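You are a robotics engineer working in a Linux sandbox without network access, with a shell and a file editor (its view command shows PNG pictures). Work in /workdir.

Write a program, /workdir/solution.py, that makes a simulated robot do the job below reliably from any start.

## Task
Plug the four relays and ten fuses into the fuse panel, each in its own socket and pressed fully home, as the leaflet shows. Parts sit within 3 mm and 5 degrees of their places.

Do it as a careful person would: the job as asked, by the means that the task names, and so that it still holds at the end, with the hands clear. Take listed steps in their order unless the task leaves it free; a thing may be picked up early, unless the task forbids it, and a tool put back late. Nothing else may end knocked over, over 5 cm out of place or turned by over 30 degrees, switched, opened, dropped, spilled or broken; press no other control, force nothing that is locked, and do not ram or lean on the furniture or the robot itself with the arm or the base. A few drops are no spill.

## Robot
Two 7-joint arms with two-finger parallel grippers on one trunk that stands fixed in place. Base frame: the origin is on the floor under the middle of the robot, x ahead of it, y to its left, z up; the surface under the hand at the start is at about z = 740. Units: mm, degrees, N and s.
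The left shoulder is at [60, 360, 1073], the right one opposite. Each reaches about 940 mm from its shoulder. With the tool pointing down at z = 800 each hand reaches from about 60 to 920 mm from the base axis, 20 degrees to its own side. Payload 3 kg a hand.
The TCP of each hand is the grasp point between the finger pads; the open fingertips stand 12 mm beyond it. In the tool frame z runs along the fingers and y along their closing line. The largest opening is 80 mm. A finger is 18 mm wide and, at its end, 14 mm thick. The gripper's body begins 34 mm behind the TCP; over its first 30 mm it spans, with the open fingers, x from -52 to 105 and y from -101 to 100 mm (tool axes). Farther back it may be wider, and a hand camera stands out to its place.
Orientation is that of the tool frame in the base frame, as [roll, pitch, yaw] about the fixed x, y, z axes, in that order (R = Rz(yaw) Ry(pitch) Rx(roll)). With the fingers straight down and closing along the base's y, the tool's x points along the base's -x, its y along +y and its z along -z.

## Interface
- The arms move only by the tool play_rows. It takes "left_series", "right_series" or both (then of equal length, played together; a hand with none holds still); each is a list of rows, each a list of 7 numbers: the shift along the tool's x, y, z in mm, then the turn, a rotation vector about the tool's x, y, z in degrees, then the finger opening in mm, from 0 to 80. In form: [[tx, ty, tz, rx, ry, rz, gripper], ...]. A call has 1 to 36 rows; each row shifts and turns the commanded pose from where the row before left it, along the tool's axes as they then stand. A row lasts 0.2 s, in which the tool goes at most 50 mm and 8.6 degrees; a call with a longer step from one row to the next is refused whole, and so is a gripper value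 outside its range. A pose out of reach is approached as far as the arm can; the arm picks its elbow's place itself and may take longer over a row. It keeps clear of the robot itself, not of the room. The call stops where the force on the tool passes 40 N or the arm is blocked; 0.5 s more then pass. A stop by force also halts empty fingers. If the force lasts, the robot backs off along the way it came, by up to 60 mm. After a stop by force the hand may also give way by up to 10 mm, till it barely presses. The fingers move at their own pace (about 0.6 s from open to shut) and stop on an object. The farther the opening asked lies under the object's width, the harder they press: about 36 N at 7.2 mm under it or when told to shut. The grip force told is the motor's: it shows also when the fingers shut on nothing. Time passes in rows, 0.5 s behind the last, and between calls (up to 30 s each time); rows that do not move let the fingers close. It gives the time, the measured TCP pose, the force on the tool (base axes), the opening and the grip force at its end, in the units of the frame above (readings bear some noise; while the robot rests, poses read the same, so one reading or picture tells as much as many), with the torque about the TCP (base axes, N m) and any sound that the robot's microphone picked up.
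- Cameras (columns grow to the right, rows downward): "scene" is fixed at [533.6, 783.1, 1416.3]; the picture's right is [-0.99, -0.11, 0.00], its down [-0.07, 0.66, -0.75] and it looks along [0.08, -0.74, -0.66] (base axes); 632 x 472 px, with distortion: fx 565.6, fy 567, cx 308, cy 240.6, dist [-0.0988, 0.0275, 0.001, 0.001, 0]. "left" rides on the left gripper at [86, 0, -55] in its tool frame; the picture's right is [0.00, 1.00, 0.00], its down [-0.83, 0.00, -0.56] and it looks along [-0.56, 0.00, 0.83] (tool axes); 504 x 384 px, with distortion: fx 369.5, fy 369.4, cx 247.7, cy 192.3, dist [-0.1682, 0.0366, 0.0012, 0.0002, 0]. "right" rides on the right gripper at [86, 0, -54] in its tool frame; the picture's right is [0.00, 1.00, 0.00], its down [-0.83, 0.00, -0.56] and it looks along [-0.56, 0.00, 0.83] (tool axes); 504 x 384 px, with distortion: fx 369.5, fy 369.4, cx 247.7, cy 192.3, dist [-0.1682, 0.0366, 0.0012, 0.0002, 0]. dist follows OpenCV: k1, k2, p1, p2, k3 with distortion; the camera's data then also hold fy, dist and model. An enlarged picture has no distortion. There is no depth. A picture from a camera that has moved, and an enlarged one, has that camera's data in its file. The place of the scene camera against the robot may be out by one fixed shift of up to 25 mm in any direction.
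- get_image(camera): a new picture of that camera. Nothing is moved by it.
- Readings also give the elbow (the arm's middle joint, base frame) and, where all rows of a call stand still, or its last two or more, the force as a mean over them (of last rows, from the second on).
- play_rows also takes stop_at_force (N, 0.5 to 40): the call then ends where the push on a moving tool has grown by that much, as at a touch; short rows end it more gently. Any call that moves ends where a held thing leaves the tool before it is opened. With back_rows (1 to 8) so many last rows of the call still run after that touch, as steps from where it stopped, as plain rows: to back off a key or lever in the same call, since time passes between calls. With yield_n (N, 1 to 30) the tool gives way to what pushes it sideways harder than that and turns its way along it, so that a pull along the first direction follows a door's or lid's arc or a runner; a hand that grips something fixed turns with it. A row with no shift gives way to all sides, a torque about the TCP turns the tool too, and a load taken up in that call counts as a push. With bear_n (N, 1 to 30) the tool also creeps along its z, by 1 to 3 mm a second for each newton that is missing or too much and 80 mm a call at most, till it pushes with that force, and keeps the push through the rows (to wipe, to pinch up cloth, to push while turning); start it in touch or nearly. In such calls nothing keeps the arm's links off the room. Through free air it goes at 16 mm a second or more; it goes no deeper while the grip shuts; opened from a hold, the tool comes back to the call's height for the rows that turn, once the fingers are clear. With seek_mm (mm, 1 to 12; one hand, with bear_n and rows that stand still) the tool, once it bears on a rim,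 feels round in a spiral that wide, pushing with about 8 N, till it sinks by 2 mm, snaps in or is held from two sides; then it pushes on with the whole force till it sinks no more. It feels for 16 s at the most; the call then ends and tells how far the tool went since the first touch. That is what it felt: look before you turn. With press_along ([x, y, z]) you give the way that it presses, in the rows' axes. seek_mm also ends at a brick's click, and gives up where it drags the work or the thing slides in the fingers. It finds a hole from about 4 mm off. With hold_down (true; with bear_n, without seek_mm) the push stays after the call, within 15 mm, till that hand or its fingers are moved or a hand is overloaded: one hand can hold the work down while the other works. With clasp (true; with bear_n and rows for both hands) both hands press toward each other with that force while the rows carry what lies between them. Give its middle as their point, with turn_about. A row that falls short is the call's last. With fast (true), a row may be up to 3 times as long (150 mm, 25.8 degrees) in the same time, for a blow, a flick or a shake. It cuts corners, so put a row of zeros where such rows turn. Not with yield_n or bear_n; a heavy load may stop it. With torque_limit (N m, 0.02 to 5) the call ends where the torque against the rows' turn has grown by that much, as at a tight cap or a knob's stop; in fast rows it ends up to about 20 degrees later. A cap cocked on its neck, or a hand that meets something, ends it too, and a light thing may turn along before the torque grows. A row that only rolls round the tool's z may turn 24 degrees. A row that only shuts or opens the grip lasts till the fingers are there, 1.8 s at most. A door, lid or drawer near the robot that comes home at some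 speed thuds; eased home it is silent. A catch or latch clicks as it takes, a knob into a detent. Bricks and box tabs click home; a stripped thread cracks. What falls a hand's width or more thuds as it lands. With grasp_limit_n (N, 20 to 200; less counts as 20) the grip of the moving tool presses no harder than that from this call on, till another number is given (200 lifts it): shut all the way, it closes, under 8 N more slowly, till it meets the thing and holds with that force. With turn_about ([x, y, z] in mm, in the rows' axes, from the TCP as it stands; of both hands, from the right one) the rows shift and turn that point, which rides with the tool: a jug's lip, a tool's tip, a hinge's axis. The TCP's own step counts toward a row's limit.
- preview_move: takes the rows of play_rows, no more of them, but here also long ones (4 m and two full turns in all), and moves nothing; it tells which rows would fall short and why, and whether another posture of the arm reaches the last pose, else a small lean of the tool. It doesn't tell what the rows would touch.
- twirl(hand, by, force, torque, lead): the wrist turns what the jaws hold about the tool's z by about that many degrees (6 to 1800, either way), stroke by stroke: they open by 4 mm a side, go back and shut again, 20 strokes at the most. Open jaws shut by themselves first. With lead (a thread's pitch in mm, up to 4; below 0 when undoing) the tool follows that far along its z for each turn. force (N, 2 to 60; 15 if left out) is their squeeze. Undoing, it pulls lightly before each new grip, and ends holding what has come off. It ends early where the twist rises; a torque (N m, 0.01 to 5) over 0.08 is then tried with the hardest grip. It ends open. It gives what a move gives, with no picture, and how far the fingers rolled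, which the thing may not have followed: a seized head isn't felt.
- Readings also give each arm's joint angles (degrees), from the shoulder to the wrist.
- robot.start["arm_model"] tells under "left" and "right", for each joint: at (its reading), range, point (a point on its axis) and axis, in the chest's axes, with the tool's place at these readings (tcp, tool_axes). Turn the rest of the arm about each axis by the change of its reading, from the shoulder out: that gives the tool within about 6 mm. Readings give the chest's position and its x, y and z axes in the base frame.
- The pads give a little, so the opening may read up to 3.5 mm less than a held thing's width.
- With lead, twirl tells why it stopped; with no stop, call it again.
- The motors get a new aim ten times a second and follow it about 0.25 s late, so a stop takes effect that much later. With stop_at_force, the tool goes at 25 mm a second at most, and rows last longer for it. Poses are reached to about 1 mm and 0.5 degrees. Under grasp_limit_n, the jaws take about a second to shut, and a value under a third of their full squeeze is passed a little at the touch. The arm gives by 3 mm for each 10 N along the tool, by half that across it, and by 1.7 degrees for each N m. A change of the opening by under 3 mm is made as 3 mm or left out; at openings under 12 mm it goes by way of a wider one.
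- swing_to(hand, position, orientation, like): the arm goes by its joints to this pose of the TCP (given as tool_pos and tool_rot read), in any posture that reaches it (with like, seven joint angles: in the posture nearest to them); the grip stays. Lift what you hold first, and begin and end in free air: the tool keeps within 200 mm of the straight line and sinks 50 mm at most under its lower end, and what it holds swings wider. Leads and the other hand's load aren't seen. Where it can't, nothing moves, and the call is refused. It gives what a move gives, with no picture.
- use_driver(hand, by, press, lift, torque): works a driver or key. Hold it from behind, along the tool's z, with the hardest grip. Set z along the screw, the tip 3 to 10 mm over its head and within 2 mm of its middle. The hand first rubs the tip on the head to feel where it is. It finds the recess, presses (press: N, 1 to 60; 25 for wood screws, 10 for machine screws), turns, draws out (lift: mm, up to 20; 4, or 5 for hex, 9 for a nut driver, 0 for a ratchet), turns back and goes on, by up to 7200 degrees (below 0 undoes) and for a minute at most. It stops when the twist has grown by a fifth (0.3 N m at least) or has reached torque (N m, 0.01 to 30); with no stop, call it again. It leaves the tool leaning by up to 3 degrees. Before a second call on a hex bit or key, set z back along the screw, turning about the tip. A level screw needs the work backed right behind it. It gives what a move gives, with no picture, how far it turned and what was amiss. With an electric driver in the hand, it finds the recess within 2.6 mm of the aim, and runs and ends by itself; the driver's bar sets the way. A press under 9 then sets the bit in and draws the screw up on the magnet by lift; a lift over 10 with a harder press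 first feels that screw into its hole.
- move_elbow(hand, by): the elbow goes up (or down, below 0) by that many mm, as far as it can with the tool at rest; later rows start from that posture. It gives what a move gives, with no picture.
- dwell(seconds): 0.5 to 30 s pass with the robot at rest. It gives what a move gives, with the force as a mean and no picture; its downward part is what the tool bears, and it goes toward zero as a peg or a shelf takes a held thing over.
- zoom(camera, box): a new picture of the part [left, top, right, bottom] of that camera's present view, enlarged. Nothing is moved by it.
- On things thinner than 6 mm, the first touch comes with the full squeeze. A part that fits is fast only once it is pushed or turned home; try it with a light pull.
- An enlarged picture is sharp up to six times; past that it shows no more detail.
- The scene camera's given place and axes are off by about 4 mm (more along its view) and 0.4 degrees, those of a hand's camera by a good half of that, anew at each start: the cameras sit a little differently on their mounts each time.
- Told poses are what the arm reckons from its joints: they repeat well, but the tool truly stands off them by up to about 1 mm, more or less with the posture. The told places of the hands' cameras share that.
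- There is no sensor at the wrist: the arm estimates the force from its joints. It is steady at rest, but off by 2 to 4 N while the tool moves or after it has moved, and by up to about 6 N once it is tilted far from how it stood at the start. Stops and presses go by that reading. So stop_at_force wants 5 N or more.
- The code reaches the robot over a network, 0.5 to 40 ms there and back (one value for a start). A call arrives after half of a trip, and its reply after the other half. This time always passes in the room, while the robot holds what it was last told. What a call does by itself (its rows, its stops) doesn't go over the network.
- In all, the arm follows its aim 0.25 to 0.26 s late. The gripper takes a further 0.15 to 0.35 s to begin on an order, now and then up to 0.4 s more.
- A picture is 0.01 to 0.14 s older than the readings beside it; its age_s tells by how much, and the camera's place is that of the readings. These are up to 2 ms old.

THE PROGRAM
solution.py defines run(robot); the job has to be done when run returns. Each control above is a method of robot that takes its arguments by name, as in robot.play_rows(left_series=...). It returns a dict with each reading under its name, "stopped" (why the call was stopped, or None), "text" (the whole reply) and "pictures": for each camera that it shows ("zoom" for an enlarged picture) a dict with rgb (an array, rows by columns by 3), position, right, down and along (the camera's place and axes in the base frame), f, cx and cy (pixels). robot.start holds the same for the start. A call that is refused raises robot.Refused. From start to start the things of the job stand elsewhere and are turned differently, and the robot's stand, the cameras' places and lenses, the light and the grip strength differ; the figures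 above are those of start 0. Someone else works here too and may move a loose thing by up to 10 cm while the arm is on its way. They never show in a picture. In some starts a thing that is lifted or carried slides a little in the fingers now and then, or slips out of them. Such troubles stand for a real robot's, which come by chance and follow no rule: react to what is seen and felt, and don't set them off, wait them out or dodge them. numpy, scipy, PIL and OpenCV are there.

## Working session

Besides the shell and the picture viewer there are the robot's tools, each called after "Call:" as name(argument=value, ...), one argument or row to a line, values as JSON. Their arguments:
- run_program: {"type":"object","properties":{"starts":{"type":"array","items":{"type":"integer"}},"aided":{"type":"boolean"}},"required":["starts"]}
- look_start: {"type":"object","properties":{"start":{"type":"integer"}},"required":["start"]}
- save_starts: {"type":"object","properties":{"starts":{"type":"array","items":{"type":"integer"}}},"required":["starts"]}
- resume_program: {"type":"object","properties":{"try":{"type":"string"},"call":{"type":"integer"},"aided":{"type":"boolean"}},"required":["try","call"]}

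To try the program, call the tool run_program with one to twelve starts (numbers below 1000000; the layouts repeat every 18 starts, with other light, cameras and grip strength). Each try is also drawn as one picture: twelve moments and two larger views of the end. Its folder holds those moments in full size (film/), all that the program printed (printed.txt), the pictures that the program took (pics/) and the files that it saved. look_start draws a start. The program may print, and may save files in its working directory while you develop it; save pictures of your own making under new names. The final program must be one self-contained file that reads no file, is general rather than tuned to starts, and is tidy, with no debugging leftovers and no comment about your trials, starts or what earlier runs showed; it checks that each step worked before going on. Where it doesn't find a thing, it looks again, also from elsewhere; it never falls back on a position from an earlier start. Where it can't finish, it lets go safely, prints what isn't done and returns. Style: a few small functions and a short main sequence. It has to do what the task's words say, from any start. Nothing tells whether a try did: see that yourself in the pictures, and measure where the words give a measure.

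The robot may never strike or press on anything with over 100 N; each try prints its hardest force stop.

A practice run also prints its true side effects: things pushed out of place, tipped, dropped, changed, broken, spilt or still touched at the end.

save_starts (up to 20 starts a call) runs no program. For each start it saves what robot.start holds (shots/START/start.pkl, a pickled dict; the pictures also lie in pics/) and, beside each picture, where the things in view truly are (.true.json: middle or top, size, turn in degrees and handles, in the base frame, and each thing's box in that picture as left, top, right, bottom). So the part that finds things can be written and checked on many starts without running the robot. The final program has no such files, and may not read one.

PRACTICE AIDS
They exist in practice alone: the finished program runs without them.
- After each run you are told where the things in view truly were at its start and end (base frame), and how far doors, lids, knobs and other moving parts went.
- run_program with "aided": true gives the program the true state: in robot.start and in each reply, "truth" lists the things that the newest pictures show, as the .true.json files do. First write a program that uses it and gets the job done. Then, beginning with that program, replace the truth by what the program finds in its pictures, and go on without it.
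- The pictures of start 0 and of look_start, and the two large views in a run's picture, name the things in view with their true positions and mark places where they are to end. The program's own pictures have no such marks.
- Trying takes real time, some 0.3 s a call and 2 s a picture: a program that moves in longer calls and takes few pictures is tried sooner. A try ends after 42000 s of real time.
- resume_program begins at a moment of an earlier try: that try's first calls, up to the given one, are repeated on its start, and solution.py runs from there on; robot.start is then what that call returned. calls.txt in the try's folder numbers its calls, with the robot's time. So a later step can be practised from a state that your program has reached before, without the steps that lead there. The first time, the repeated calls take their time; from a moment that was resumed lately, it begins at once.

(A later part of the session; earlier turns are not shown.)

```bash
cd /workdir; cp tmp/final_v2.py solution.py; grep -E "furniture|pick |TROUBLE|drag|STOPPED|REFUSED|RESULT|limit" runs/033_start3022/log.txt | awk '!(/RESULT/ && seen[$3 $4]++)' | cut -c1-170; echo; awk '$1>=1480' runs/033_start3022/log.txt | grep -v -E "note|bear|RESULT" | cut -c1-200 | head -70
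```

```text
98 furniture [876.98  19.43  -4.  ] [582.71 258.02   0.  ] [596.71 290.02   0.  ]
410 pick black relay right lean 0.0 w 27.9 4.5 [453.71  53.87 758.78]
442 pick black relay right lean 80.0 w 27.9 4.5 [539.7  -55.23 806.27]
487 RESULT black relay True
487 pick green relay right lean 0.0 w 27.9 4.5 [473.77 118.5  758.78]
500 TROUBLE green relay it is not well between the fingers 
514 pick green relay left lean 0.0 w 27.9 4.5 [486.45 131.02 758.78]
535 STOPPED left stopped (left hand): the held thing left the tool; the commanded pose is now the measured one [  14.5    9.7   14.2  144.8   -5.    26.  -136.6] [  19.72
535 TROUBLE green relay stopped (left hand): the held thing left the tool; the commanded pose is now the measured one 
645 pick green relay right lean 0.0 w 27.9 4.5 [477.71  58.36 758.78]
671 TROUBLE green relay it is not where it was 
730 pick green relay right lean 0.0 w 27.9 4.5 [400.78  62.51 758.78]
787 pick green relay left lean 80.0 w 27.9 4.5 [538.82 -55.84 806.27]
826 RESULT green relay True
826 pick grey relay left lean 0.0 w 27.9 4.5 [706.92  85.18 758.78]
859 pick grey relay right lean 80.0 w 27.9 4.5 [538.44 -56.5  806.27]
898 RESULT grey relay True
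903 pick yellow relay left lean 0.0 w 27.9 4.5 [598.8  387.56 758.78]
934 pick yellow relay right lean 80.0 w 27.9 4.5 [539.7  -56.32 806.27]
973 RESULT yellow relay True
981 pick blue maxi fuse left lean 0.0 w 28.9 4.5 [ 371.18 -172.84  753.03]
1005 pick blue maxi fuse left lean 80.0 w 28.9 4.5 [534.63 -55.98 801.94]
1046 RESULT blue maxi fuse True
1050 pick orange maxi fuse right lean 20.0 w 28.9 4.5 [ 694.52 -192.12  755.39]
1071 pick orange maxi fuse right lean 80.0 w 28.9 4.5 [535.37 -55.61 801.94]
1119 RESULT orange maxi fuse True
1119 pick green maxi fuse right lean 0.0 w 28.9 4.5 [ 737.3  -125.06  753.03]
1145 pick green maxi fuse right lean 80.0 w 28.9 4.5 [534.82 -55.06 801.94]
1188 RESULT green maxi fuse True
1188 pick red maxi fuse right lean 0.0 w 33.95 4.5 [ 529.22 -132.89  759.  ]
1208 pick red maxi fuse right lean 80.0 w 28.9 4.5 [535.3  -55.93 801.94]
1249 RESULT red maxi fuse True
1252 pick yellow blade fuse right lean 0.0 w 19.2 4.5 [ 651.79 -146.02  759.  ]
1272 pick yellow blade fuse right lean 80.0 w 18.9 4.5 [525.34 -56.09 801.94]
1310 RESULT yellow blade fuse True
1310 pick red blade fuse right lean 0.0 w 19.2 4.5 [ 805.1  -281.4   753.03]
1334 pick red blade fuse right lean 80.0 w 18.9 4.5 [526.15 -55.28 801.94]
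1371 RESULT red blade fuse True
1371 pick green blade fuse right lean 0.0 w 18.9 4.5 [ 556.64 -418.04  753.03]
1395 pick green blade fuse right lean 80.0 w 18.9 4.5 [526.1  -55.52 801.94]
1434 RESULT green blade fuse True
1434 pick brown blade fuse right lean 0.0 w 18.9 4.5 [ 400.14 -112.73  753.03]
1456 pick brown blade fuse right lean 80.0 w 18.9 4.5 [526.09 -55.81 801.94]
1494 RESULT brown blade fuse True
1494 pick blue blade fuse right lean 0.0 w 18.9 4.5 [ 728.72 -359.43  753.03]
1519 pick blue blade fuse right lean 80.0 w 18.9 4.5 [525.66 -56.06 801.94]
1554 RESULT blue blade fuse True
1554 pick purple blade fuse right lean 0.0 w 18.9 4.5 [ 617.55 -181.54  753.03]
1562 TROUBLE purple blade fuse the fingers met something 
1569 pick purple blade fuse right lean 0.0 w 18.9 4.5 [ 620.39 -184.22  753.03]
1579 TROUBLE purple blade fuse the fingers met something 
1595 pick purple blade fuse right lean 20.0 w 18.9 4.5 [ 620.08 -183.18  755.39]
1601 TROUBLE purple blade fuse the fingers met something 
1633 drag purple blade fuse right 0 [ 625.01 -186.11  757.33  -90.    155.88    0.  ] [-69.28 -40.     0.  ] True [-0.31 -0.39 12.97]
1640  dragged [-67.81 -39.29  13.17] [4.3 3.7 4.8] None
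1671 pick purple blade fuse right lean 20.0 w 18.9 4.5 [ 619.62 -183.31  755.39]
1701 pick purple blade fuse right lean 80.0 w 18.9 4.5 [525.46 -55.63 801.94]
1738 RESULT purple blade fuse True

1480     stop: stopped in row 6 (right hand): the force on the tool changed by as much as was asked; the  [0.5 0.1 2.5]
1480  ref [ 0.04  0.41 -0.45] [0.5 0.1 2.5]
1480  sight [ 0.49 -0.42  0.18] part [-0.05  0.16  0.65 -0.12  0.05  0.  ] 0.44 0.74
1480  sight [ 0.49 -0.42  0.18] part [-0.06  0.74  0.55 11.15  0.01 -0.04] 0.5 0.74
1486  probe (0.4, 0) [0.27 0.5 ] depth 2.82 [ 0.8  0.6 13.3]
1490  push [-0.09  0.57 -0.26 -0.43  0.52  0.11] [ 1.3  1.3 18.4] True 18.2
1494 pick blue blade fuse right lean 0.0 w 18.9 4.5 [ 728.72 -359.43  753.03]
1500   moved [-0.21  0.2   0.02] -0.08 1.56 0.98
1505     stop: stopped in row 4 (right hand): the force on the tool changed by as much as was asked; the  [-0.4  0.5  2.4]
1505  touch True True [-0.11 -0.17 -0.26] -0.0
1506  shut 17.7 [7.6  0.   9.81]
1517     stop: stopped in row 5 (right hand): the force on the tool changed by as much as was asked; the  [ 1.  -0.2  1.6]
1517  put True [ 0.21 -0.08 -0.14] 17.7
1519 pick blue blade fuse right lean 80.0 w 18.9 4.5 [525.66 -56.06 801.94]
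1526   moved [-0.23 -0.08  0.02] -0.12 1.35 0.95
1531     stop: stopped in row 4 (right hand): the force on the tool changed by as much as was asked; the  [ 3.  -0.1  3.6]
1531  touch True True [-0.44 -0.68 -0.86] 0.0
1532  shut 18.2 [-5.22 -0.   17.87]
1542     stop: stopped in row 5 (right hand): the force on the tool changed by as much as was asked; the  [-1.3 -1.3  0.8]
1542  ref [-0.1  -0.28  1.81] [-1.3 -1.3  0.8]
1542  sight [ 0.43 -0.57 -0.  ] part [-0.08 -0.45 -1.75 -1.2  -0.01 -0.03] 0.35 0.8
1548  probe (0.4, 0) [0.46 0.3 ] depth 1.54 [-0.4  1.1 13.7]
1551  push [ 0.04  0.37  0.85 -0.62  0.57  0.27] [ 0.4  3.8 18.5] True 17.7
1554 pick purple blade fuse right lean 0.0 w 18.9 4.5 [ 617.55 -181.54  753.03]
1559   moved [ 0.97 -0.44  0.  ] -0.44 0.93 0.84
1562     stop: stopped in row 11 (right hand): the force on the tool changed by as much as was asked; the [ 0.1 -0.5  1.7]
1562 TROUBLE purple blade fuse the fingers met something 
1569 inspect ['purple blade fuse'] -> purple blade fuse [ 619.35 -183.14  743.71] [-0.02  1.    0.01] 1.42 0.92 0.98 -0.22 [-0.22 -0.08  3.37] 0.0
1569 pick purple blade fuse right lean 0.0 w 18.9 4.5 [ 620.39 -184.22  753.03]
1576   moved [-0.15  0.6   0.03] 0.02 1.61 1.0
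1579     stop: stopped in row 10 (right hand): the force on the tool changed by as much as was asked; the [-0.6  1.7  2.6]
1579 TROUBLE purple blade fuse the fingers met something 
1585 inspect ['purple blade fuse'] -> purple blade fuse [ 619.37 -182.44  743.17] [-0.  1. -0.] 1.29 0.93 0.98 -0.17 [0.16 0.09 2.83] 0.0
1595 pick purple blade fuse right lean 20.0 w 18.9 4.5 [ 620.08 -183.18  755.39]
1598   moved [-0.23 -0.13  0.  ] -0.17 1.78 1.0
1601     stop: stopped in row 11 (right hand): the force on the tool changed by as much as was asked; the [ 0.1 -0.4  1.5]
1601 TROUBLE purple blade fuse the fingers met something 
1608 inspect ['purple blade fuse'] -> purple blade fuse [ 618.95 -182.61  743.06] [-0.01  1.   -0.02] 1.29 0.92 0.98 -0.17 [-0.19 -0.04  2.73] 0.0
1633     stop: stopped in row 8 (right hand): the force on the tool changed by as much as was asked; the  [-2.1 -1.   4.2]
1633 drag purple blade fuse right 0 [ 625.01 -186.11  757.33  -90.    155.88    0.  ] [-69.28 -40.     0.  ] True [-0.31 -0.39 12.97]
1640  dragged [-67.81 -39.29  13.17] [4.3 3.7 4.8] None
1648 inspect ['purple blade fuse'] -> purple blade fuse [ 543.41 -221.92  753.13] [ 0. -0.  1.] -0.11 0.35 0.0 -0.18 [-7.73 -0.02 12.8 ] 0.0
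1671 inspect ['purple blade fuse'] -> purple blade fuse [ 618.9  -182.57  743.5 ] [-0.02  1.   -0.01] 1.59 0.99 0.99 -0.16 [-0.71  0.76  3.17] 0.0
1671 pick purple blade fuse right lean 20.0 w 18.9 4.5 [ 619.62 -183.31  755.39]
1681   moved [ 0.79 -0.45 -0.  ] 0.11 1.11 0.86
1685     stop: stopped in row 4 (right hand): the force on the tool changed by as much as was asked; the  [-1.1 -0.1  3.4]
1685  touch True True [-0.1   0.06 -0.58] 0.0
1687  shut 17.7 [-2.66  0.   13.54]
1699     stop: stopped in row 6 (right hand): the force on the tool changed by as much as was asked; the  [-0.3  0.5  1.6]
1699  put True [0.01 0.35 0.23] 17.7
1701 pick purple blade fuse right lean 80.0 w 18.9 4.5 [525.46 -55.63 801.94]
1708   moved [0.42 0.02 0.01] -0.03 1.31 0.91
1713     stop: stopped in row 4 (right hand): the force on the tool changed by as much as was asked; the  [0.  1.7 2.4]
1713  touch True True [ 0.33 -0.19 -1.05] -0.0
1714  shut 18.2 [-5.02 -0.   17.45]
1726     stop: stopped in row 6 (right hand): the force on the tool changed by as much as was asked; the  [-0.8 -0.3  0.4]
1726  ref [0.27 0.73 1.08] [-0.8 -0.3  0.4]
1726  sight [ 0.49 -0.44  0.12] part [-0.08 -0.65 -0.97  0.44  0.03  0.04] 0.5 0.85
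1732  probe (0.4, 0) [-0.05  0.48] depth 2.03 [-1.2  1.  13. ]
1735  push [-0.01  0.45  1.42 -0.34  0.69 -0.09] [-0.6  1.1 18.2] True 17.7
1741 review [np.float64(0.8), np.float64(0.77), np.float64(1.0), np.float64(1.0), np.float64(0.81), np.float64(0.91), np.float64(0.66), np.float64(0.84), np.float64(0.99), np.float64(0.88), np.float64
```

View /workdir/runs/033_start3022/film.png

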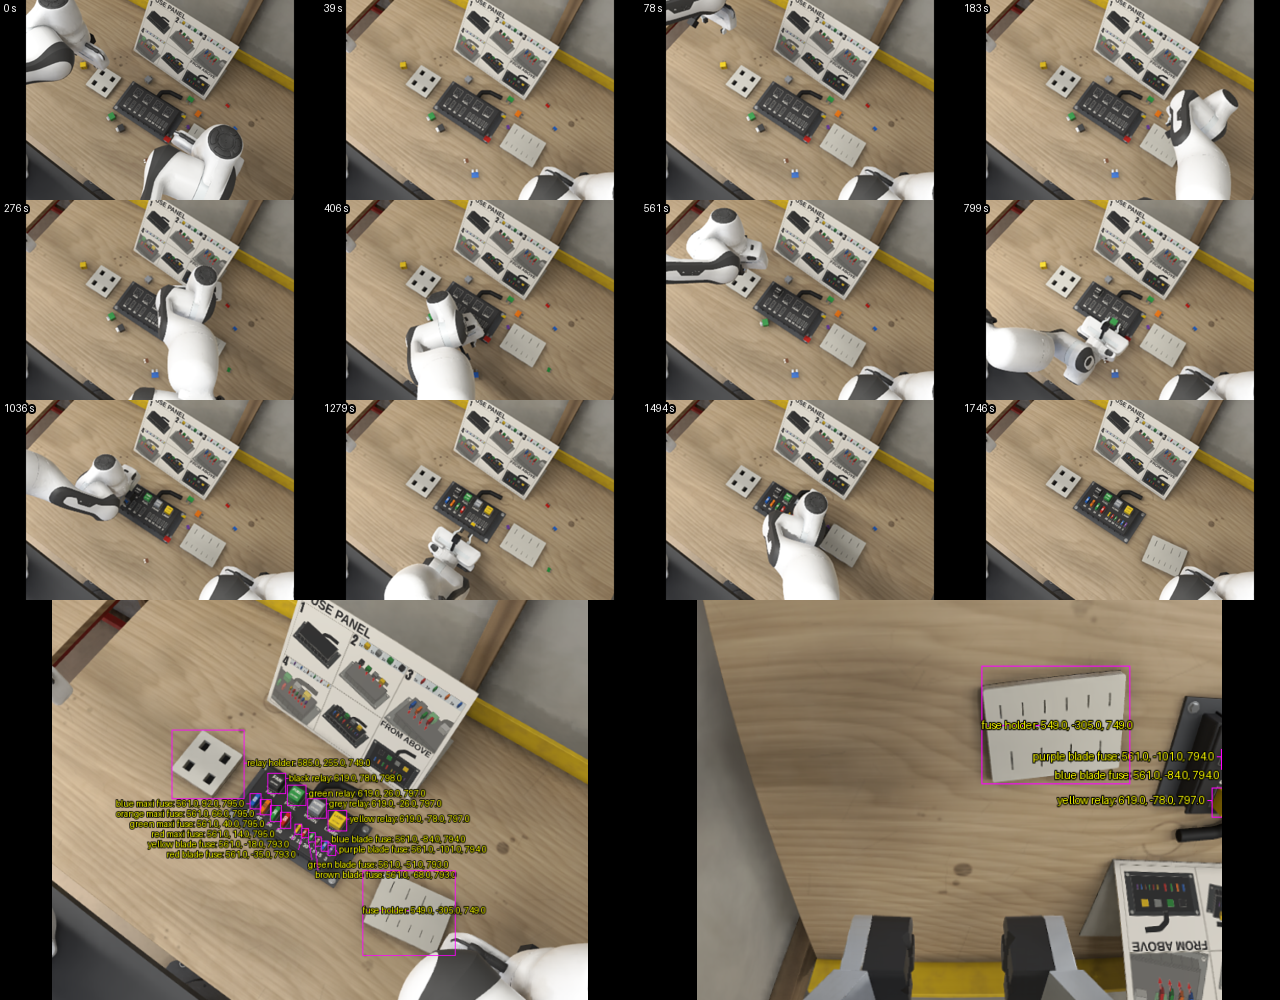

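```bash
cd /workdir && cat src/i_find.py && grep -H furniture runs/0[23]*/log.txt
```

```text
# ---------------------------------------------------------------- finding things

# Where the left camera looks (panel x and y, distance, yaw, lean); the right one looks at the mirror image.
WIDE_SIGHTS = [(-170, 130, 380, 0, 18), (-170, 370, 380, 0, 18), (100, 370, 380, 0, 18), (110, 130, 380, 0, 12),
               (90, 20, 300, -170, 30)]
NEAR_SIGHTS = [(-90, 70, 270, 0, 6), (0, 170, 270, -90, 12), (95, 80, 270, -150, 18), (0, 50, 270, -30, 30),
               (-220, 250, 380, -60, 6), (170, 280, 380, -60, 6), (0, 480, 380, 0, 30)]


def sightings(bench, sights, side):
    """The first arm's views of one side of the table."""
    arm, views = bench.arms[0], []
    for x, y, distance, yaw, lean in sights:
        with suppress(Trouble):
            point = apply(bench.panel, [x, side * y, -PANEL_HEIGHT])
            turns = np.array([0, -20, 20] if side == arm.side else range(-180, 180, 30))
            arm.view_from_above(point, distance, bench.boxes(), side * (yaw + turns), lean)
            views.append(arm.look())
    return views


def tour(bench, sights):
    """Both arms' views of their sides of the table, and of the other side if the camera there is dazzled."""
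    views = []
    for arm, other in (bench.arms[:], bench.arms[::-1]):
        bench.use(arm)
        for side in [arm.side] + [other.side] * other.dazzled:
            views += sightings(bench, sights, side)
    return views


def two_views(bench, point, distance, span):
    """A view of a point from above and one from aslant."""
    arm = bench.arm_for(point)
    arm.view_from_above(point, distance, bench.boxes())
    first = arm.look(point, span)
    arm.view_from_above(point, distance, bench.boxes(), liked=-3, unlike=first)
    return [first, arm.look(point, span)]


def table_grid(panel, height):
    return level_grid(apply(panel, [0, 0, height - PANEL_HEIGHT]), 570, 2)[115:-115]


def overview(views, grid, colours, blockers):
    """For each colour, how much the grid's points look like it in the views that see them; and how many views do."""
    total, count = np.zeros((len(colours), *grid.shape[:2])), np.zeros(grid.shape[:2])
    for view in views:
        pixels = view.project(grid)
        seen = view.inside(pixels)
        seen[seen] = view.sees(grid[seen], blockers)
        weight = seen * (1 - 0.95 * sample(view.burnt, pixels))
        total += weight * np.array([sample(likeness(view, colour), pixels) for colour in colours])
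        count += weight
    return total / np.maximum(count, 0.01), count


def white_patch(views, grid, patch, border, turn_limit, blockers):
    """The pose on a grid of a white patch, given as a box, that has no other white within a border box."""
    cells = level_grid(np.zeros(3), 2 * int(border.half.max() * 0.65), 2)
    inner = np.clip(0.5 - gap(cells, [patch]) / 2, 0, 1)
    outer = (gap(cells, [border]) < 0) - inner
    pattern = inner - outer * inner.sum() / outer.sum()
    (white,), count = overview(views, grid, ["white"], blockers)
    yaws = np.arange(-turn_limit, turn_limit + 1)
    score, pose = best_places((white - 0.7) * (count > 0), grid, pattern, yaws, 1)[0]
    log('white', score)
    if score < 0.35:
        raise Trouble("the leaflet or a holder is not seen")
    return pose


def furniture(views, panel):
    """The boxes of the leaflet, found by the white margin along its foot, and of the two empty holders."""
    margin, border = box((0, 9), (-210, 210), (-9, 9)), box((-9, 9), (-230, 230), (-9, 9))
    foot = white_patch(views, table_grid(panel, 0), margin, border, 30, placed(panel, HOUSING))
    boxes = placed(foot @ shift(-2), LEAFLET)
    for holder in HOLDERS:
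        patch, border = (Box(np.eye(4), holder.half + more) for more in (0, 12))
        top = white_patch(views, table_grid(panel, 18), patch, border, 45, [Box(b.pose, b.half + 8) for b in boxes])
        boxes += placed(top @ shift(z=-18), [Box(holder.pose, holder.half + [2.5, 2.5, 0])])
    return boxes


def family(part):
    """The colour by which a part is sought: black and grey count as one."""
    return part.colour if part.colour in HUES else "plain"


def patches(image, grid, least):
    """The middles of an image's patches of at least so many cells, the largest first."""
    strong = cv2.morphologyEx(np.uint8(image > 0.3), cv2.MORPH_OPEN, np.ones((2, 2)))
    count, labels = cv2.connectedComponents(cv2.dilate(strong, np.ones((2, 2))))
    weights = sorted((image * strong * (labels == k) for k in range(1, count)), key=np.sum, reverse=True)
    return [np.tensordot(w, grid, 2) / w.sum() for w in weights if w.sum() > least]


def spots(bench, views):
    """For each colour, the places that show it where nothing known lies. Greys show on wood, or by hiding print."""
    colours, table = sorted({part.colour for part in PARTS} & set(HUES)), table_grid(bench.panel, 3.5)
    grid, known = bench.ground(table) + 7 * UP, [Box(b.pose, b.half + 3) for b in bench.boxes()]
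    blockers = bench.fixed + known[len(bench.fixed):]
    images = dict(zip(colours, overview(views, grid, colours, blockers)[0]))
    bright = np.max([image for colour, image in images.items() if colour != "brown"], 0)
    apart = cv2.dilate(bright, np.ones((5, 5))) < 0.4
    found = {colour: patches(image * (apart if colour == "brown" else image == bright), grid, 3)
             for colour, image in images.items()}
    found["plain"] = patches(overview(views, table, ["plain"], known)[0][0] * apart, table, 12)
    marks = apply(bench.panel, PRINT + UP)
    blank = marks[overview(views, marks[None], ["blank"], blockers)[0][0, 0] > 0.3]
    crowds = norm(blank[:, None] - blank, axis=2) < 25
    if crowds.any() and crowds.sum(1).max() > 7:
        found["plain"].append(blank[crowds[crowds.sum(1).argmax()]].mean(0))
    return found


def body_points(shape, pose):
    steps = np.array(list(itertools.product(np.linspace(-0.35, 0.35, 5), repeat=3)))
    return apply(pose, shape.middle + steps * [shape.width, shape.thickness, shape.height])[None]


def tint(part, pose, views, blockers):
    """The share of a part's body that shows its colour in the views; None where they don't see it."""
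    shares, count = overview(views, body_points(part.shape, pose), [family(part)], blockers)
    return shares[0][count > 0.5].mean() if (count > 0.5).mean() > 0.3 else None


def inspect(bench, parts, point):
    """Look closely at a place, and give whichever of these parts lies there, with its pose noted."""
    foot, floor = bench.ground(point), bench.panel[2, 3] - PANEL_HEIGHT
    views, blockers = two_views(bench, foot + 6 * UP, 190, 90), near(bench.boxes(), foot, 200)
    fits = [(*locate(part, views, foot, floor, blockers), part) for part in parts]
    score, share, pose, part = max(fits, key=lambda found: found[0])
    body, colour = body_points(part.shape, pose), tint(part, pose, views, blockers)
    shade = np.median(sample(views[0].light, views[0].project(body)))
    shared = (gap(body, bench.part_boxes()) < -1).mean()
    if part.colour in GREYS:
        part = min(parts, key=lambda relay: abs(shade - {"black": -0.6, "grey": 0.05}[relay.colour]))
    log("inspect", [p.name for p in parts], "->", part.name, apply(pose, part.shape.middle), pose[2, :3], score, share, colour, shade, apply(pose, part.shape.middle) - foot, shared)
    for view in views: note("inspect", part, view, pose=pose, panel=bench.panel, foot=foot, parts=[p.name for p in parts], blockers=[tuple(b) for b in blockers])
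    if score < 0.6 or share < 0.55 or colour is not None and colour < 0.3 or shared > 0.15:
        raise Trouble("it is not there")
    bench.poses[part.name], bench.shades[part.name] = settled(part.shape, pose, bench.fixed), shade
    return part


def sort_greys(bench):
    """Of the two colourless relays, the darker is the black one."""
    names = [part.name for part in bench.loose() if part.colour in GREYS]
    if len(names) == 2 and bench.shades["black relay"] > bench.shades["grey relay"]:
        log("swap greys")
        for known in (bench.poses, bench.shades):
            known.update(zip(names, [known[name] for name in names[::-1]]))


def survey(bench, views):
    """Forget the loose parts that the views show are gone, and look closely where they show one that is not known."""
    sought = bench.missing()
    for part in bench.loose():
        colour = tint(part, bench.poses[part.name], views, bench.boxes(part))
        if colour is None or colour < 0.2:
            sought.append(part)
        if colour is not None and colour < 0.2:
            log("gone", part.name)
            del bench.poses[part.name]
    tried = []
    for _ in range(3):
        places = []
        for colour, points in spots(bench, views).items() if sought else ():
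            fresh = [point for point in points if all(norm(point - old) > 8 for c, old in tried if c == colour)]
            places += [(colour, point) for point in fresh[:sum(family(part) == colour for part in sought)]]
        for colour, point in sorted(places, key=lambda place: -bench.arms[0].side * place[1][1]):
            tried.append((colour, point))
            with suppress(Trouble):
                sought.remove(inspect(bench, [part for part in sought if family(part) == colour], point))
    sort_greys(bench)


def find(bench, part):
    """Seek a part where it was last, then round that place, then all over the table."""
    last = bench.poses.pop(part.name, None)
    if last is not None:
        point = bench.ground(apply(last, part.shape.middle))
        with suppress(Trouble):
            return inspect(bench, [part], point)
        with suppress(Trouble):
            survey(bench, two_views(bench, point, 340, 400))
    for sights in (WIDE_SIGHTS, NEAR_SIGHTS):
        if part.name not in bench.poses:
            survey(bench, tour(bench, sights))
    if part.name not in bench.poses:
        raise Lost("it is not found")


def first_look(bench):
    """Look over the table ahead for the panel's rough pose; keep off all that the leaflet behind it may take up."""
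    arm, level = bench.arms[0], TABLE_LEVEL + PANEL_HEIGHT
    bench.arms[1].swing(HOME)
    for x, y in ((660, 20), (600, -100), (680, 140), (520, 40)):
        arm.go([arm.eye_on(np.array([x, y, level]), 350, 0, lean) for lean in (12, 0)], [], np.array([0, 9]))
        pose, quality = find_panel(arm.look(), level)
        log("first", untwist(pose), quality)
        if quality > 0.5:
            panel = shift(*pose[:3, 3]) @ turn(z=untwist(pose)[5])
            screen = Box(shift(140, 0, -PANEL_HEIGHT) @ LEAFLET[0].pose, np.array([4.0, 400, 150]))
            bench.place(panel, placed(panel, [screen]))
            return
    raise Trouble("the panel is not found")


def colour_cast(bench, views):
    """How far the table's hue in the views is from that of wood."""
    grid, hues = table_grid(bench.panel, 1)[::5, ::5], [np.array([HUES["wood"]])]
    for view in views:
        pixels = view.project(grid)
        fair = view.sees(grid, bench.fixed) & (sample(view.clipped, pixels) == 0)
        hues.append(sample(view.chroma, pixels)[fair])
    return np.median(np.vstack(hues), 0) - HUES["wood"]


def tune(bench):
    """Feel the panel's height with the first arm, and fit its camera's pose and colour cast."""
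    arm, boxes = bench.arms[0], bench.boxes()
    arm.go([hand_pose(apply(bench.panel, [-30, arm.side * 30, 32]), 0, 0)], boxes)
    arm.grip(20)
    if not arm.touch(moved(arm.aim, -40 * UP)):
        raise Trouble("the panel is not felt")
    panel = shift(z=arm.pose[2, 3] - 12 - bench.panel[2, 3]) @ bench.panel
    arm.opening, point, views = 80.0, apply(panel, [0, arm.side * 30, 0]), []
    arm.line(moved(arm.pose, 50 * UP))
    for yaw, lean in ((0, 18), (-70, 6), (70, 0)):
        arm.view_from_above(point, 210, boxes, arm.side * yaw * np.array([1, 0.7]), lean)
        views.append(arm.look(point, 170))
    fingers = find_fingers(arm.look(arm.pose[:3, 3], 110), arm.width)
    arm.lens, bench.panel = calibrate(views, panel, fingers, arm.lens)
    log("cal", untwist(arm.lens), untwist(bench.panel))
    views = sightings(bench, WIDE_SIGHTS, arm.side)
    arm.cast, arm.dazzled = arm.cast + colour_cast(bench, views), any(view.burnt.any() for view in views)
    log("cast", arm.cast, arm.dazzled, np.array([view.burnt.mean() for view in views]))


def take_stock(bench):
    """Find the panel, what stands round it, and the parts."""
    first_look(bench)
    for arm in list(bench.arms):
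        bench.use(arm)
        tune(bench)
    views = tour(bench, WIDE_SIGHTS)
    for view in views: note("survey", PARTS[0], view, panel=bench.panel)
    bench.place(bench.panel, furniture(views, bench.panel))
    log("furniture", *[untwist(b.pose)[[0, 1, 5]] for b in bench.fixed[-3:]])
    survey(bench, views)
runs/022_start108/log.txt:73 furniture [986.04  56.4   -7.  ] [ 684.24 -274.08    0.  ] [684.24 253.92   0.  ]
runs/022_start109/log.txt:79 furniture [944.4   -7.36  -8.  ] [ 682.82 -274.21    0.  ] [684.82 255.79   0.  ]
runs/022_start110/log.txt:75 furniture [886.65  33.38 -13.  ] [ 584.57 -325.36    0.  ] [582.57 206.64   0.  ]
runs/022_start111/log.txt:79 furniture [932.47 -50.39   6.  ] [ 684.48 -274.27    0.  ] [684.48 255.73   0.  ]
runs/022_start112/log.txt:79 furniture [963.01 -51.47   3.  ] [ 682.64 -224.42    0.  ] [684.64 305.58   0.  ]
runs/022_start113/log.txt:77 furniture [1009.1   20.5   -2. ] [ 682.66 -274.21    0.  ] [684.66 255.79   0.  ]
runs/022_start114/log.txt:77 furniture [944.32  -6.72   7.  ] [ 632.53 -324.24    0.  ] [634.53 203.76   0.  ]
runs/022_start115/log.txt:72 furniture [896.53 -80.74  -4.  ] [ 568.26 -306.14    3.  ] [582.26 255.86   0.  ]
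runs/022_start116/log.txt:71 furniture [859.35 213.43   1.  ] [ 582.86 -174.22    0.  ] [582.86 355.78   0.  ]
runs/022_start117/log.txt:69 furniture [845.84  36.45   1.  ] [ 583.35 -175.2     0.  ] [583.35 356.8    0.  ]
runs/022_start118/log.txt:75 furniture [994.63  96.82   2.  ] [ 684.18 -274.48    0.  ] [684.18 253.52   0.  ]
runs/022_start119/log.txt:72 furniture [1007.69   61.9    -1.  ] [ 733.2  -224.45    0.  ] [733.2  305.55   0.  ]
runs/023_start120/log.txt:71 furniture [845.53  36.01   0.  ] [ 585.03 -223.99    0.  ] [585.03 306.01   0.  ]
runs/023_start121/log.txt:74 furniture [1026.09 -104.56   10.  ] [ 733.02 -324.96    0.  ] [735.02 205.04   0.  ]
runs/023_start122/log.txt:80 furniture [994.69  15.68   6.  ] [ 682.71 -124.2     0.  ] [684.71 405.8    0.  ]
runs/023_start123/log.txt:75 furniture [937.32  25.21   2.  ] [ 682.88 -274.08    0.  ] [682.88 255.92   0.  ]
runs/023_start125/log.txt:77 furniture [1006.49  175.83    7.  ] [ 684.69 -123.68    0.  ] [682.69 404.32   0.  ]
runs/023_start127/log.txt:73 furniture [945.92  -0.85  -9.  ] [ 682.58 -274.07    0.  ] [684.58 255.93   0.  ]
runs/023_start130/log.txt:75 furniture [963.27 -51.13   3.  ] [ 682.9  -224.08    0.  ] [684.9  305.92   0.  ]
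runs/023_start136/log.txt:76 furniture [995.02  96.95   2.  ] [ 682.58 -274.34    0.  ] [684.58 255.66   0.  ]
runs/023_start137/log.txt:70 furniture [1007.03   59.9     0.  ] [ 734.53 -224.1     0.  ] [732.53 305.9    0.  ]
runs/029_start1012/log.txt:99 furniture [963.27 -51.03   3.  ] [ 684.9  -223.98    0.  ] [682.9  306.02   0.  ]
runs/029_start1013/log.txt:119 furniture [1009.16   22.69   -1.  ] [ 682.68 -273.66    0.  ] [684.68 254.34   0.  ]
runs/029_start1031/log.txt:103 furniture [1008.76   22.03   -1.  ] [ 684.28 -274.32    0.  ] [684.28 253.68   0.  ]
runs/029_start1032/log.txt:114 furniture [944.55  -4.37   7.  ] [ 634.76 -323.88    0.  ] [634.76 204.12   0.  ]
runs/029_start124/log.txt:105 furniture [877.57  20.12  -5.  ] [ 583.43 -273.64    0.  ] [583.43 254.36   0.  ]
runs/030_start124/log.txt:109 furniture [877.66  20.21  -5.  ] [ 583.52 -275.56    0.  ] [583.52 254.44   0.  ]
runs/030_start1999/log.txt:107 furniture [946.52  -1.31  -8.  ] [ 682.93 -274.16    0.  ] [684.93 255.84   0.  ]
runs/030_start2000/log.txt:104 furniture [887.35  32.32 -13.  ] [ 583.27 -324.42    0.  ] [583.27 205.58   0.  ]
runs/030_start2001/log.txt:106 furniture [932.82 -50.09   6.  ] [ 682.84 -273.97    0.  ] [682.84 254.03   0.  ]
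runs/030_start2002/log.txt:109 furniture [963.78 -52.7    3.  ] [ 683.4  -223.64    0.  ] [683.4  306.36   0.  ]
runs/030_start2005/log.txt:106 furniture [896.91 -85.    -4.  ] [ 568.64 -304.41    2.  ] [584.64 255.59   0.  ]
runs/030_start2008/log.txt:108 furniture [993.13  98.69   2.  ] [ 684.68 -274.6     0.  ] [684.68 255.4    0.  ]
runs/030_start2009/log.txt:119 furniture [1007.66   60.68    0.  ] [ 735.16 -223.32    0.  ] [733.16 306.68   0.  ]
runs/030_start2011/log.txt:102 furniture [1026.61  -99.48   10.  ] [ 733.54 -323.89    0.  ] [733.54 206.11   0.  ]
runs/030_start2012/log.txt:112 furniture [994.6  17.8   6. ] [ 684.62 -126.08    0.  ] [684.62 403.92   0.  ]
runs/030_start2014/log.txt:99 furniture [878.94  21.33  -5.  ] [ 582.8  -274.43    0.  ] [584.8  255.57   0.  ]
runs/032_start3009/log.txt:100 furniture [932.63 -50.2    6.  ] [ 682.65 -276.08    0.  ] [684.65 253.92   0.  ]
runs/032_start3010/log.txt:111 furniture [963.02 -49.32   3.  ] [ 684.64 -224.26    0.  ] [684.64 305.74   0.  ]
runs/033_start3009/log.txt:104 furniture [932.57 -50.19   6.  ] [ 682.59 -276.06    0.  ] [684.59 255.94   0.  ]
runs/033_start3015/log.txt:97 furniture [846.71  34.38   1.  ] [ 584.22 -173.27    0.  ] [584.22 354.73   0.  ]
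runs/033_start3016/log.txt:101 furniture [995.69  96.27   2.  ] [ 683.24 -275.03    0.  ] [685.24 254.97   0.  ]
runs/033_start3017/log.txt:104 furniture [1009.07   61.7     0.  ] [ 734.56 -224.3     0.  ] [734.56 305.7    0.  ]
runs/033_start3018/log.txt:99 furniture [845.03  37.31   0.  ] [ 584.53 -224.69    0.  ] [584.53 305.31   0.  ]
runs/033_start3019/log.txt:106 furniture [1025.88  -99.4    10.  ] [ 732.81 -323.81    0.  ] [732.81 206.19   0.  ]
runs/033_start3020/log.txt:105 furniture [992.57  21.56   6.  ] [ 684.59 -124.31    0.  ] [684.59 403.69   0.  ]
runs/033_start3021/log.txt:104 furniture [935.48  29.02   2.  ] [ 683.04 -274.27    0.  ] [685.04 253.73   0.  ]
runs/033_start3022/log.txt:98 furniture [876.98  19.43  -4.  ] [582.71 258.02   0.  ] [596.71 290.02   0.  ]
runs/033_start3023/log.txt:109 furniture [1006.71  171.16    7.  ] [684.91 421.65   0.  ] [ 684.91 -148.35    0.  ]
```

```bash
cd /workdir && cat src/j_job.py
```

```text
# ---------------------------------------------------------------- handling the parts

# Where the pins are tried in turn, along the tool's x and y.
SEARCH = [[(0.4, 0), (1.3, 0), (-0.5, 0)], [(0.4, 0), (0.4, 0.8), (0.4, -0.8)], [(0.9, 0), (2.1, 0), (-1.3, 0)]]


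def check_grip(arm, plan):
    if not -4 < arm.width - plan.width < 2:
        log("  width", arm.width, plan.width)
        raise Trouble("it is not well between the fingers")


def second_look(bench, part, arm):
    """The pose of a part that is about to be grasped; where it is hidden from here, the known one."""
    pose = bench.poses[part.name]
    middle = apply(pose, part.shape.middle)
    view, boxes = arm.look(middle, 60), near(bench.boxes(part), middle, 150)
    if tint(part, pose, [view], boxes) is None:
        log("  blind")
        return pose
    seen, _ = relocate(part, view, pose, boxes, 8, np.arange(-12, 13, 4)[:, None] * UP)
    seen, share = fit_part(part.shape, [view], seen, boxes, (1, 1, 0.05, 0.01, 0.01, 2), (1, 0.7, 0.5))
    log("  moved", apply(seen, part.shape.middle) - middle, untwist(seen @ inv(pose))[5], _, share)
    note("pick", part, view, pose=seen, panel=bench.panel)
    if share < 0.55:
        raise Trouble("it is not where it was")
    return seen


def pick(bench, part, plan):
    """Grasp a part and lift it. A grasp that fails is shunned till the part has been lifted."""
    bench.shunned.append(plan.tool)
    arm, down = bench.use(plan.arm), sinking(plan.tool)
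    log("pick", part.name, arm.hand, "lean", np.degrees(np.arccos(-plan.tool[2, 2])), "w", plan.width, plan.play, untwist(plan.tool)[:3])
    arm.approach(moved(plan.tool, -12 * down) @ shift(z=-45), plan.tool, bench.boxes())
    arm.grip(plan.width + 2 * plan.play)
    seen = second_look(bench, part, arm)
    tool, bench.poses[part.name] = seen @ inv(bench.poses[part.name]) @ plan.tool, seen
    low = tip_level(tool, plan.width) < lowest(part.shape, seen) + TIP_GAP + 0.6
    if not arm.line(moved(tool, -12 * down), moved(tool, -4 * down), step=5, stop_at_force=9):
        raise Trouble("the fingers met something")
    arm.touch(moved(tool, 3 * low * down))
    log(" touch", low, bool(arm.stopped), arm.pose[:3, 3] - tool[:3, 3], arm.pose[2, 3] - arm.aim[2, 3])
    level = arm.pose[2, 3] if arm.pose[2, 3] > tool[2, 3] - 2 else tool[2, 3]
    if level > arm.aim[2, 3] + 0.8:
        arm.line(moved(arm.aim, (level - arm.aim[2, 3]) * UP))
    arm.grip(0)
    arm.hold = inv(arm.pose) @ tool @ plan.hold
    arm.hold[1, 3] = plan.hold[1, 3]
    log(" shut", arm.width, untwist(arm.hold)[:3])
    check_grip(arm, plan)
    bench.shunned.clear()
    arm.line(moved(arm.aim, -8 * down), moved(arm.aim, -45 * down), step=15)
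    check_grip(arm, plan)


def let_go(arm):
    arm.hold = None
    arm.grip(arm.width + 6)
    arm.line(moved(arm.aim, 10 * UP), moved(arm.aim, 45 * UP))


def land(arm, tool, above, below):
    """Lower the hand till it touches, slowly from a little above a tool pose to a little below; True at a touch."""
    return arm.touch(moved(tool, above * UP), 9, 5) or arm.touch(moved(tool, -below * UP))


def put(bench, part, plan):
    """Lay the held part down at the plan's goal."""
    arm, tool = plan.arm, plan.goal @ inv(plan.arm.hold)
    arm.approach(moved(tool, 35 * UP), tool, bench.boxes(part))
    check_grip(arm, plan)
    land(arm, tool, 7, 3)
    log(" put", bool(arm.stopped), arm.pose[:3, 3] - tool[:3, 3], arm.width)
    bench.poses[part.name] = moved(plan.goal, (arm.pose - tool)[:3, 3] * [1, 1, 0])
    let_go(arm)


def check_roll(bench, part):
    """Look down on a relay that was just laid down, to be sure which way round its pins are."""
    arm, pose, boxes = bench.arms[0], bench.poses[part.name], bench.boxes(part)
    pins = apply(pose, -5 * UP)
    arm.view_from_above(pins, 170, boxes)
    view = arm.look(apply(pose, 7 * UP), 75)
    rolls = [relocate(part, view, pose @ turn(z=roll), near(boxes, pins, 150), 4, np.outer((-4, 0, 4), UP))
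             for roll in (0, 90, 180, 270)]
    log(" roll", np.array([score for _, score in rolls]))
    bench.poses[part.name] = max(rolls, key=lambda found: found[1])[0]
    note("roll", part, view, pose=bench.poses[part.name], panel=bench.panel)


def sight(bench, part, arm, goal):
    """Look at the held part with its pins on the panel: renew its pose in the hand, and give the socket's pose."""
    shape, held, boxes = part.shape, arm.pose @ arm.hold, near(bench.boxes(part), goal[:3, 3], 150)
    tips = -shape.pin * UP
    view = arm.look(apply(held, tips / 2), 55)
    panel = refit_panel(view, bench.panel, boxes + placed(held, shape.boxes))
    socket, closing = panel @ inv(bench.panel) @ goal, arm.pose[:3, 1]
    held = shift(z=-lowest(shape, inv(socket) @ held)) @ held
    tries = []
    for reach, tilts, slack in ((2, [0], 0.3), (6, range(-20, 21, 4), 3)):
        seen, _ = relocate(part, view, held, boxes, reach, np.outer(tilts, closing))
        seen = shift(z=-lowest(shape, inv(socket) @ seen)) @ seen
        seen, share = fit_part(shape, [view], seen, boxes, np.r_[1, 1, 0.03, 0.3 + slack * np.abs(closing)],
                               (1, 0.7, 0.5, 0.3), tips)
        log(" sight", untwist(inv(bench.panel) @ panel)[:3], "part", untwist(inv(arm.pose @ arm.hold) @ seen), _, share)
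        tries.append((share - slack / 30, seen))
        if share > 0.8:
            break
    share, seen = max(tries, key=lambda found: found[0])
    note("sight", part, view, pose=seen, panel=panel, held=held, arm=arm.pose, panel0=bench.panel, goal=goal)
    if share < 0.4:
        raise Trouble("it has shifted in the fingers")
    arm.hold = inv(arm.pose) @ seen
    return socket


def bear_down(arm, tool, force):
    """Sink on the upright line of a tool pose till that force is met; True where something snaps home first.

    The arm gives by turning about its shoulder, so the aim is led toward the shoulder as the load grows."""
    out = tool[:3, 3] - arm.chain.points[1]
    slant = 0.72 * out[2] * out * [1, 1, 0] / (out[:2] @ out[:2])
    while arm.aim[2, 3] > tool[2, 3] - 25 and arm.pose[2, 3] > tool[2, 3] - 0.5:
        sag = max(arm.pose[2, 3] - arm.aim[2, 3], 0)
        moving = arm.line(moved(tool, (arm.aim[2, 3] - 1.5 - tool[2, 3]) * UP + slant * min(sag + 0.8, 2 * sag)))
        log("   bear", (arm.pose - tool)[:3, 3], arm.pose[2, 3] - arm.aim[2, 3], arm.force, arm.heard)
        if "snap" in (arm.heard or ""):
            return True
        if not moving or arm.force[2] > force or norm((arm.pose - tool)[:2, 3]) > 2.5:
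            break
    return False


def unload(arm, rise):
    """Take the push off, then rise."""
    arm.line(arm.pose, moved(arm.pose, rise * UP), step=5)


def feel_panel(bench, part, arm, goal):
    """Set the held part's pins down beside their slots and look: gives the socket's pose."""
    tool = goal @ inv(arm.hold)
    for aside in (-3.5, 4):
        beside = moved(tool, part.shape.pin * UP + aside * unit(tool[:3, 0] * [1, 1, 0]))
        if land(arm, beside, 7, 5):
            log(" ref", (arm.pose - beside)[:3, 3], arm.force)
            return sight(bench, part, arm, goal)
        arm.line(moved(beside, 7 * UP))
    raise Trouble("its pins do not meet the panel")


def probe(arm, part, socket, offset):
    """Try the pins at one place and push on if they enter: whether the part snapped home, and how proud it stands."""
    depth, tool = part.shape.pin, socket @ inv(arm.hold)
    tool = moved(tool, unit(tool[:3, :2].T * [1, 1, 0]).T @ offset)
    arm.line(moved(arm.aim, 2 * UP), moved(tool, (depth + 2) * UP), moved(tool, (depth + 1) * UP), step=3)
    home = bear_down(arm, tool, 12)
    log(" probe", offset, untwist(inv(socket) @ arm.pose @ arm.hold)[:2], "depth", tool[2, 3] + depth - arm.pose[2, 3], arm.force)
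    if not home and arm.pose[2, 3] < tool[2, 3] + depth - 0.9:
        home = bear_down(arm, tool, 32)
    log(" push", untwist(inv(socket) @ arm.pose @ arm.hold), arm.force, home, arm.width)
    return home, arm.pose[2, 3] - tool[2, 3] if norm((arm.pose - tool)[:2, 3]) < 2 else depth - 1


def plug(bench, part, plan):
    """Feel the held part's pins into their slots and push it in; True where it snapped home."""
    arm, depth, tool = plan.arm, part.shape.pin, plan.goal @ inv(plan.arm.hold)
    arm.approach(moved(tool, (depth + 30) * UP), tool, bench.boxes(part))
    for offsets in SEARCH:
        check_grip(arm, plan)
        socket = feel_panel(bench, part, arm, plan.goal)
        for offset in offsets:
            home, proud = probe(arm, part, socket, offset)
            if home or proud < 3:
                bench.poses[part.name] = socket
                unload(arm, 0)
                let_go(arm)
                return home
            if proud < depth - 0.9:
                unload(arm, depth + 6)
                break
            unload(arm, 3)
    raise Trouble("its pins do not find their slots")


def press(bench, part):
    """Press on a plugged part's head with shut fingertips, and feel whether it is home."""
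    arm, socket = bench.arms[0], bench.poses[part.name]
    yaw = np.degrees(np.arctan2(-arm.aim[0, 1], arm.aim[1, 1]))
    tool = hand_pose(apply(socket, (part.shape.height + 12) * UP), yaw, 0)
    arm.grip(0)
    arm.line(moved(tool, (part.shape.pin + 8) * UP))
    arm.touch(moved(tool, -3 * UP))
    home = bear_down(arm, tool, 33) or -1.5 < arm.pose[2, 3] - tool[2, 3] < 0.6
    log(" press", arm.pose[2, 3] - tool[2, 3], arm.force, arm.heard)
    unload(arm, 50)
    if not home:
        raise Trouble("it is not home")


def drag(bench, part):
    """Draw a part that the fingers can't take toward the open table."""
    pose = bench.poses[part.name]
    arm, opening, tool, way = plan_drag(bench.arms, part.shape, pose, bench.boxes(part), bench.shunned)
    bench.shunned.append(tool)
    bench.use(arm).grip(opening)
    arm.approach(moved(tool, 45 * UP), tool, bench.boxes())
    land(arm, tool, 6, 4)
    log("drag", part.name, arm.hand, opening, untwist(tool), way, bool(arm.stopped), (arm.pose - tool)[:3, 3])
    arm.line(moved(arm.aim, -2 * UP), moved(arm.aim, way - 2 * UP), step=2.5, stop_at_force=15)
    log(" dragged", (arm.pose - tool)[:3, 3], arm.force, arm.stopped)
    bench.poses[part.name] = moved(pose, (arm.pose - tool)[:3, 3] * [1, 1, 0])
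    arm.line(moved(arm.aim, 50 * UP))


def set_down(bench, part):
    """Lay the held part on a free spot of the table, or else on what is under it."""
    arm, boxes = bench.arms[0], bench.boxes(part)
    above = open_spot(bench.panel, boxes) + 70 * UP
    tools = np.array([hand_pose(above, yaw, lean) for yaw in range(-90, 91, 45) for lean in (0, 25, 50)])
    with suppress(Trouble):
        arm.go(tools, boxes, 4 * np.abs((tools @ arm.hold)[:, 2, 2]))
    arm.touch(moved(arm.aim, (above[2] - 70 - arm.aim[2, 3]) * UP), 7, 3)
    bench.poses[part.name] = arm.pose @ arm.hold
    let_go(arm)


def recover(bench, part):
    """After trouble, rise and empty the hand."""
    arm = bench.arms[0]
    if arm.hold is not None:
        arm.grip(0)
        bench.poses[part.name] = arm.pose @ arm.hold
        log(" recover", arm.width, bench.poses[part.name][:3, 3])
        arm.hold = arm.hold if arm.width > 1.5 else None
    arm.line(moved(arm.aim, 40 * UP), step=15)
    if arm.hold is not None:
        set_down(bench, part)


def advance(bench, part):
    """Take a part one step on its way: into the open, to the panel's edge, or home."""
    plan = plan_way(bench.arms, part, bench.poses[part.name], bench.panel, bench.boxes(part), bench.shunned)
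    if plan is None or len(bench.shunned) % 4 == 3:
        drag(bench, part)
        find(bench, part)
        return
    pick(bench, part, plan)
    if plan.goal[2, 2] > 0.9:
        if not plug(bench, part, plan):
            press(bench, part)
        bench.home.add(part.name)
        note("done", part, plan.arm.look(plan.goal[:3, 3], 60), pose=plan.goal, panel=bench.panel)
        return
    put(bench, part, plan)
    if plan.goal[2, 3] < bench.panel[2, 3]:
        find(bench, part)
    elif part.shape is RELAY:
        check_roll(bench, part)


def fit_in(bench, part):
    """Get one part home. After each trouble it is sought afresh, and if trouble lasts, its surroundings too."""
    troubles, lost = 0, part.name not in bench.poses
    bench.shunned.clear()
    for _ in range(14):
        if part.name in bench.home:
            return
        try:
            if lost:
                find(bench, part)
            if lost and troubles % 3 == 2:
                survey(bench, two_views(bench, bench.poses[part.name][:3, 3], 340, 400))
            lost = part.name not in bench.poses
            if not lost:
                advance(bench, part)
        except Lost as trouble:
            log("LOST", part.name, trouble)
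            print(f"{part.name}: {trouble}")
            return
        except MISHAPS as trouble:
            print(f"{part.name}: {trouble}; trying again")
            log("TROUBLE", part.name, trouble, '' if isinstance(trouble, Trouble) else 'CRASH' + traceback.format_exc())
            troubles, lost = troubles + 1, True
            attempt(recover, bench, part)


def review(bench):
    """Look at the panel: a part that doesn't show in its socket is not home after all."""
    arm = bench.arm_for(bench.panel[:3, 3])
    arm.view_from_above(bench.panel[:3, 3], 340, bench.boxes(), (0, -30, 30), 24)
    view = arm.look(bench.panel[:3, 3], 260)
    note("review", PARTS[0], view, panel=bench.panel)
    log("review", [round(tint(part, bench.poses[part.name], [view], bench.boxes(part)) or -1, 2) for part in PARTS if part.name in bench.home])
    for part in [part for part in PARTS if part.name in bench.home]:
        colour = tint(part, bench.poses[part.name], [view], bench.boxes(part))
        if colour is not None and colour < 0.15:
            log("UNHOME", part.name)
            print(f"{part.name}: it is not in its socket")
            bench.home.remove(part.name)
            del bench.poses[part.name]


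def attempt(action, *arguments):
    """Try an action up to three times; True where it worked."""
    for _ in range(3):
        try:
            action(*arguments)
            return True
        except MISHAPS as trouble:
            log("ATTEMPT", action.__name__, trouble, '' if isinstance(trouble, Trouble) else 'CRASH' + traceback.format_exc())
            print(trouble)
    return False


def complete(bench, parts):
    """Get these parts home and check them by sight, going once more over any that are not."""
    for _ in range(2):
        for part in parts:
            fit_in(bench, part)
            log("RESULT", part.name, part.name in bench.home)
        attempt(review, bench)
        if all(part.name in bench.home for part in parts):
            return


def run(robot):
    bench, due = Bench(robot), []
    if attempt(take_stock, bench):
        for step in STEPS:
            due += step
            complete(bench, due)
    bench.park()
    undone = [part.name for part in PARTS if part.name not in bench.home]
    print("Not done: " + ", ".join(undone) if undone else "All relays and fuses are home.")
```

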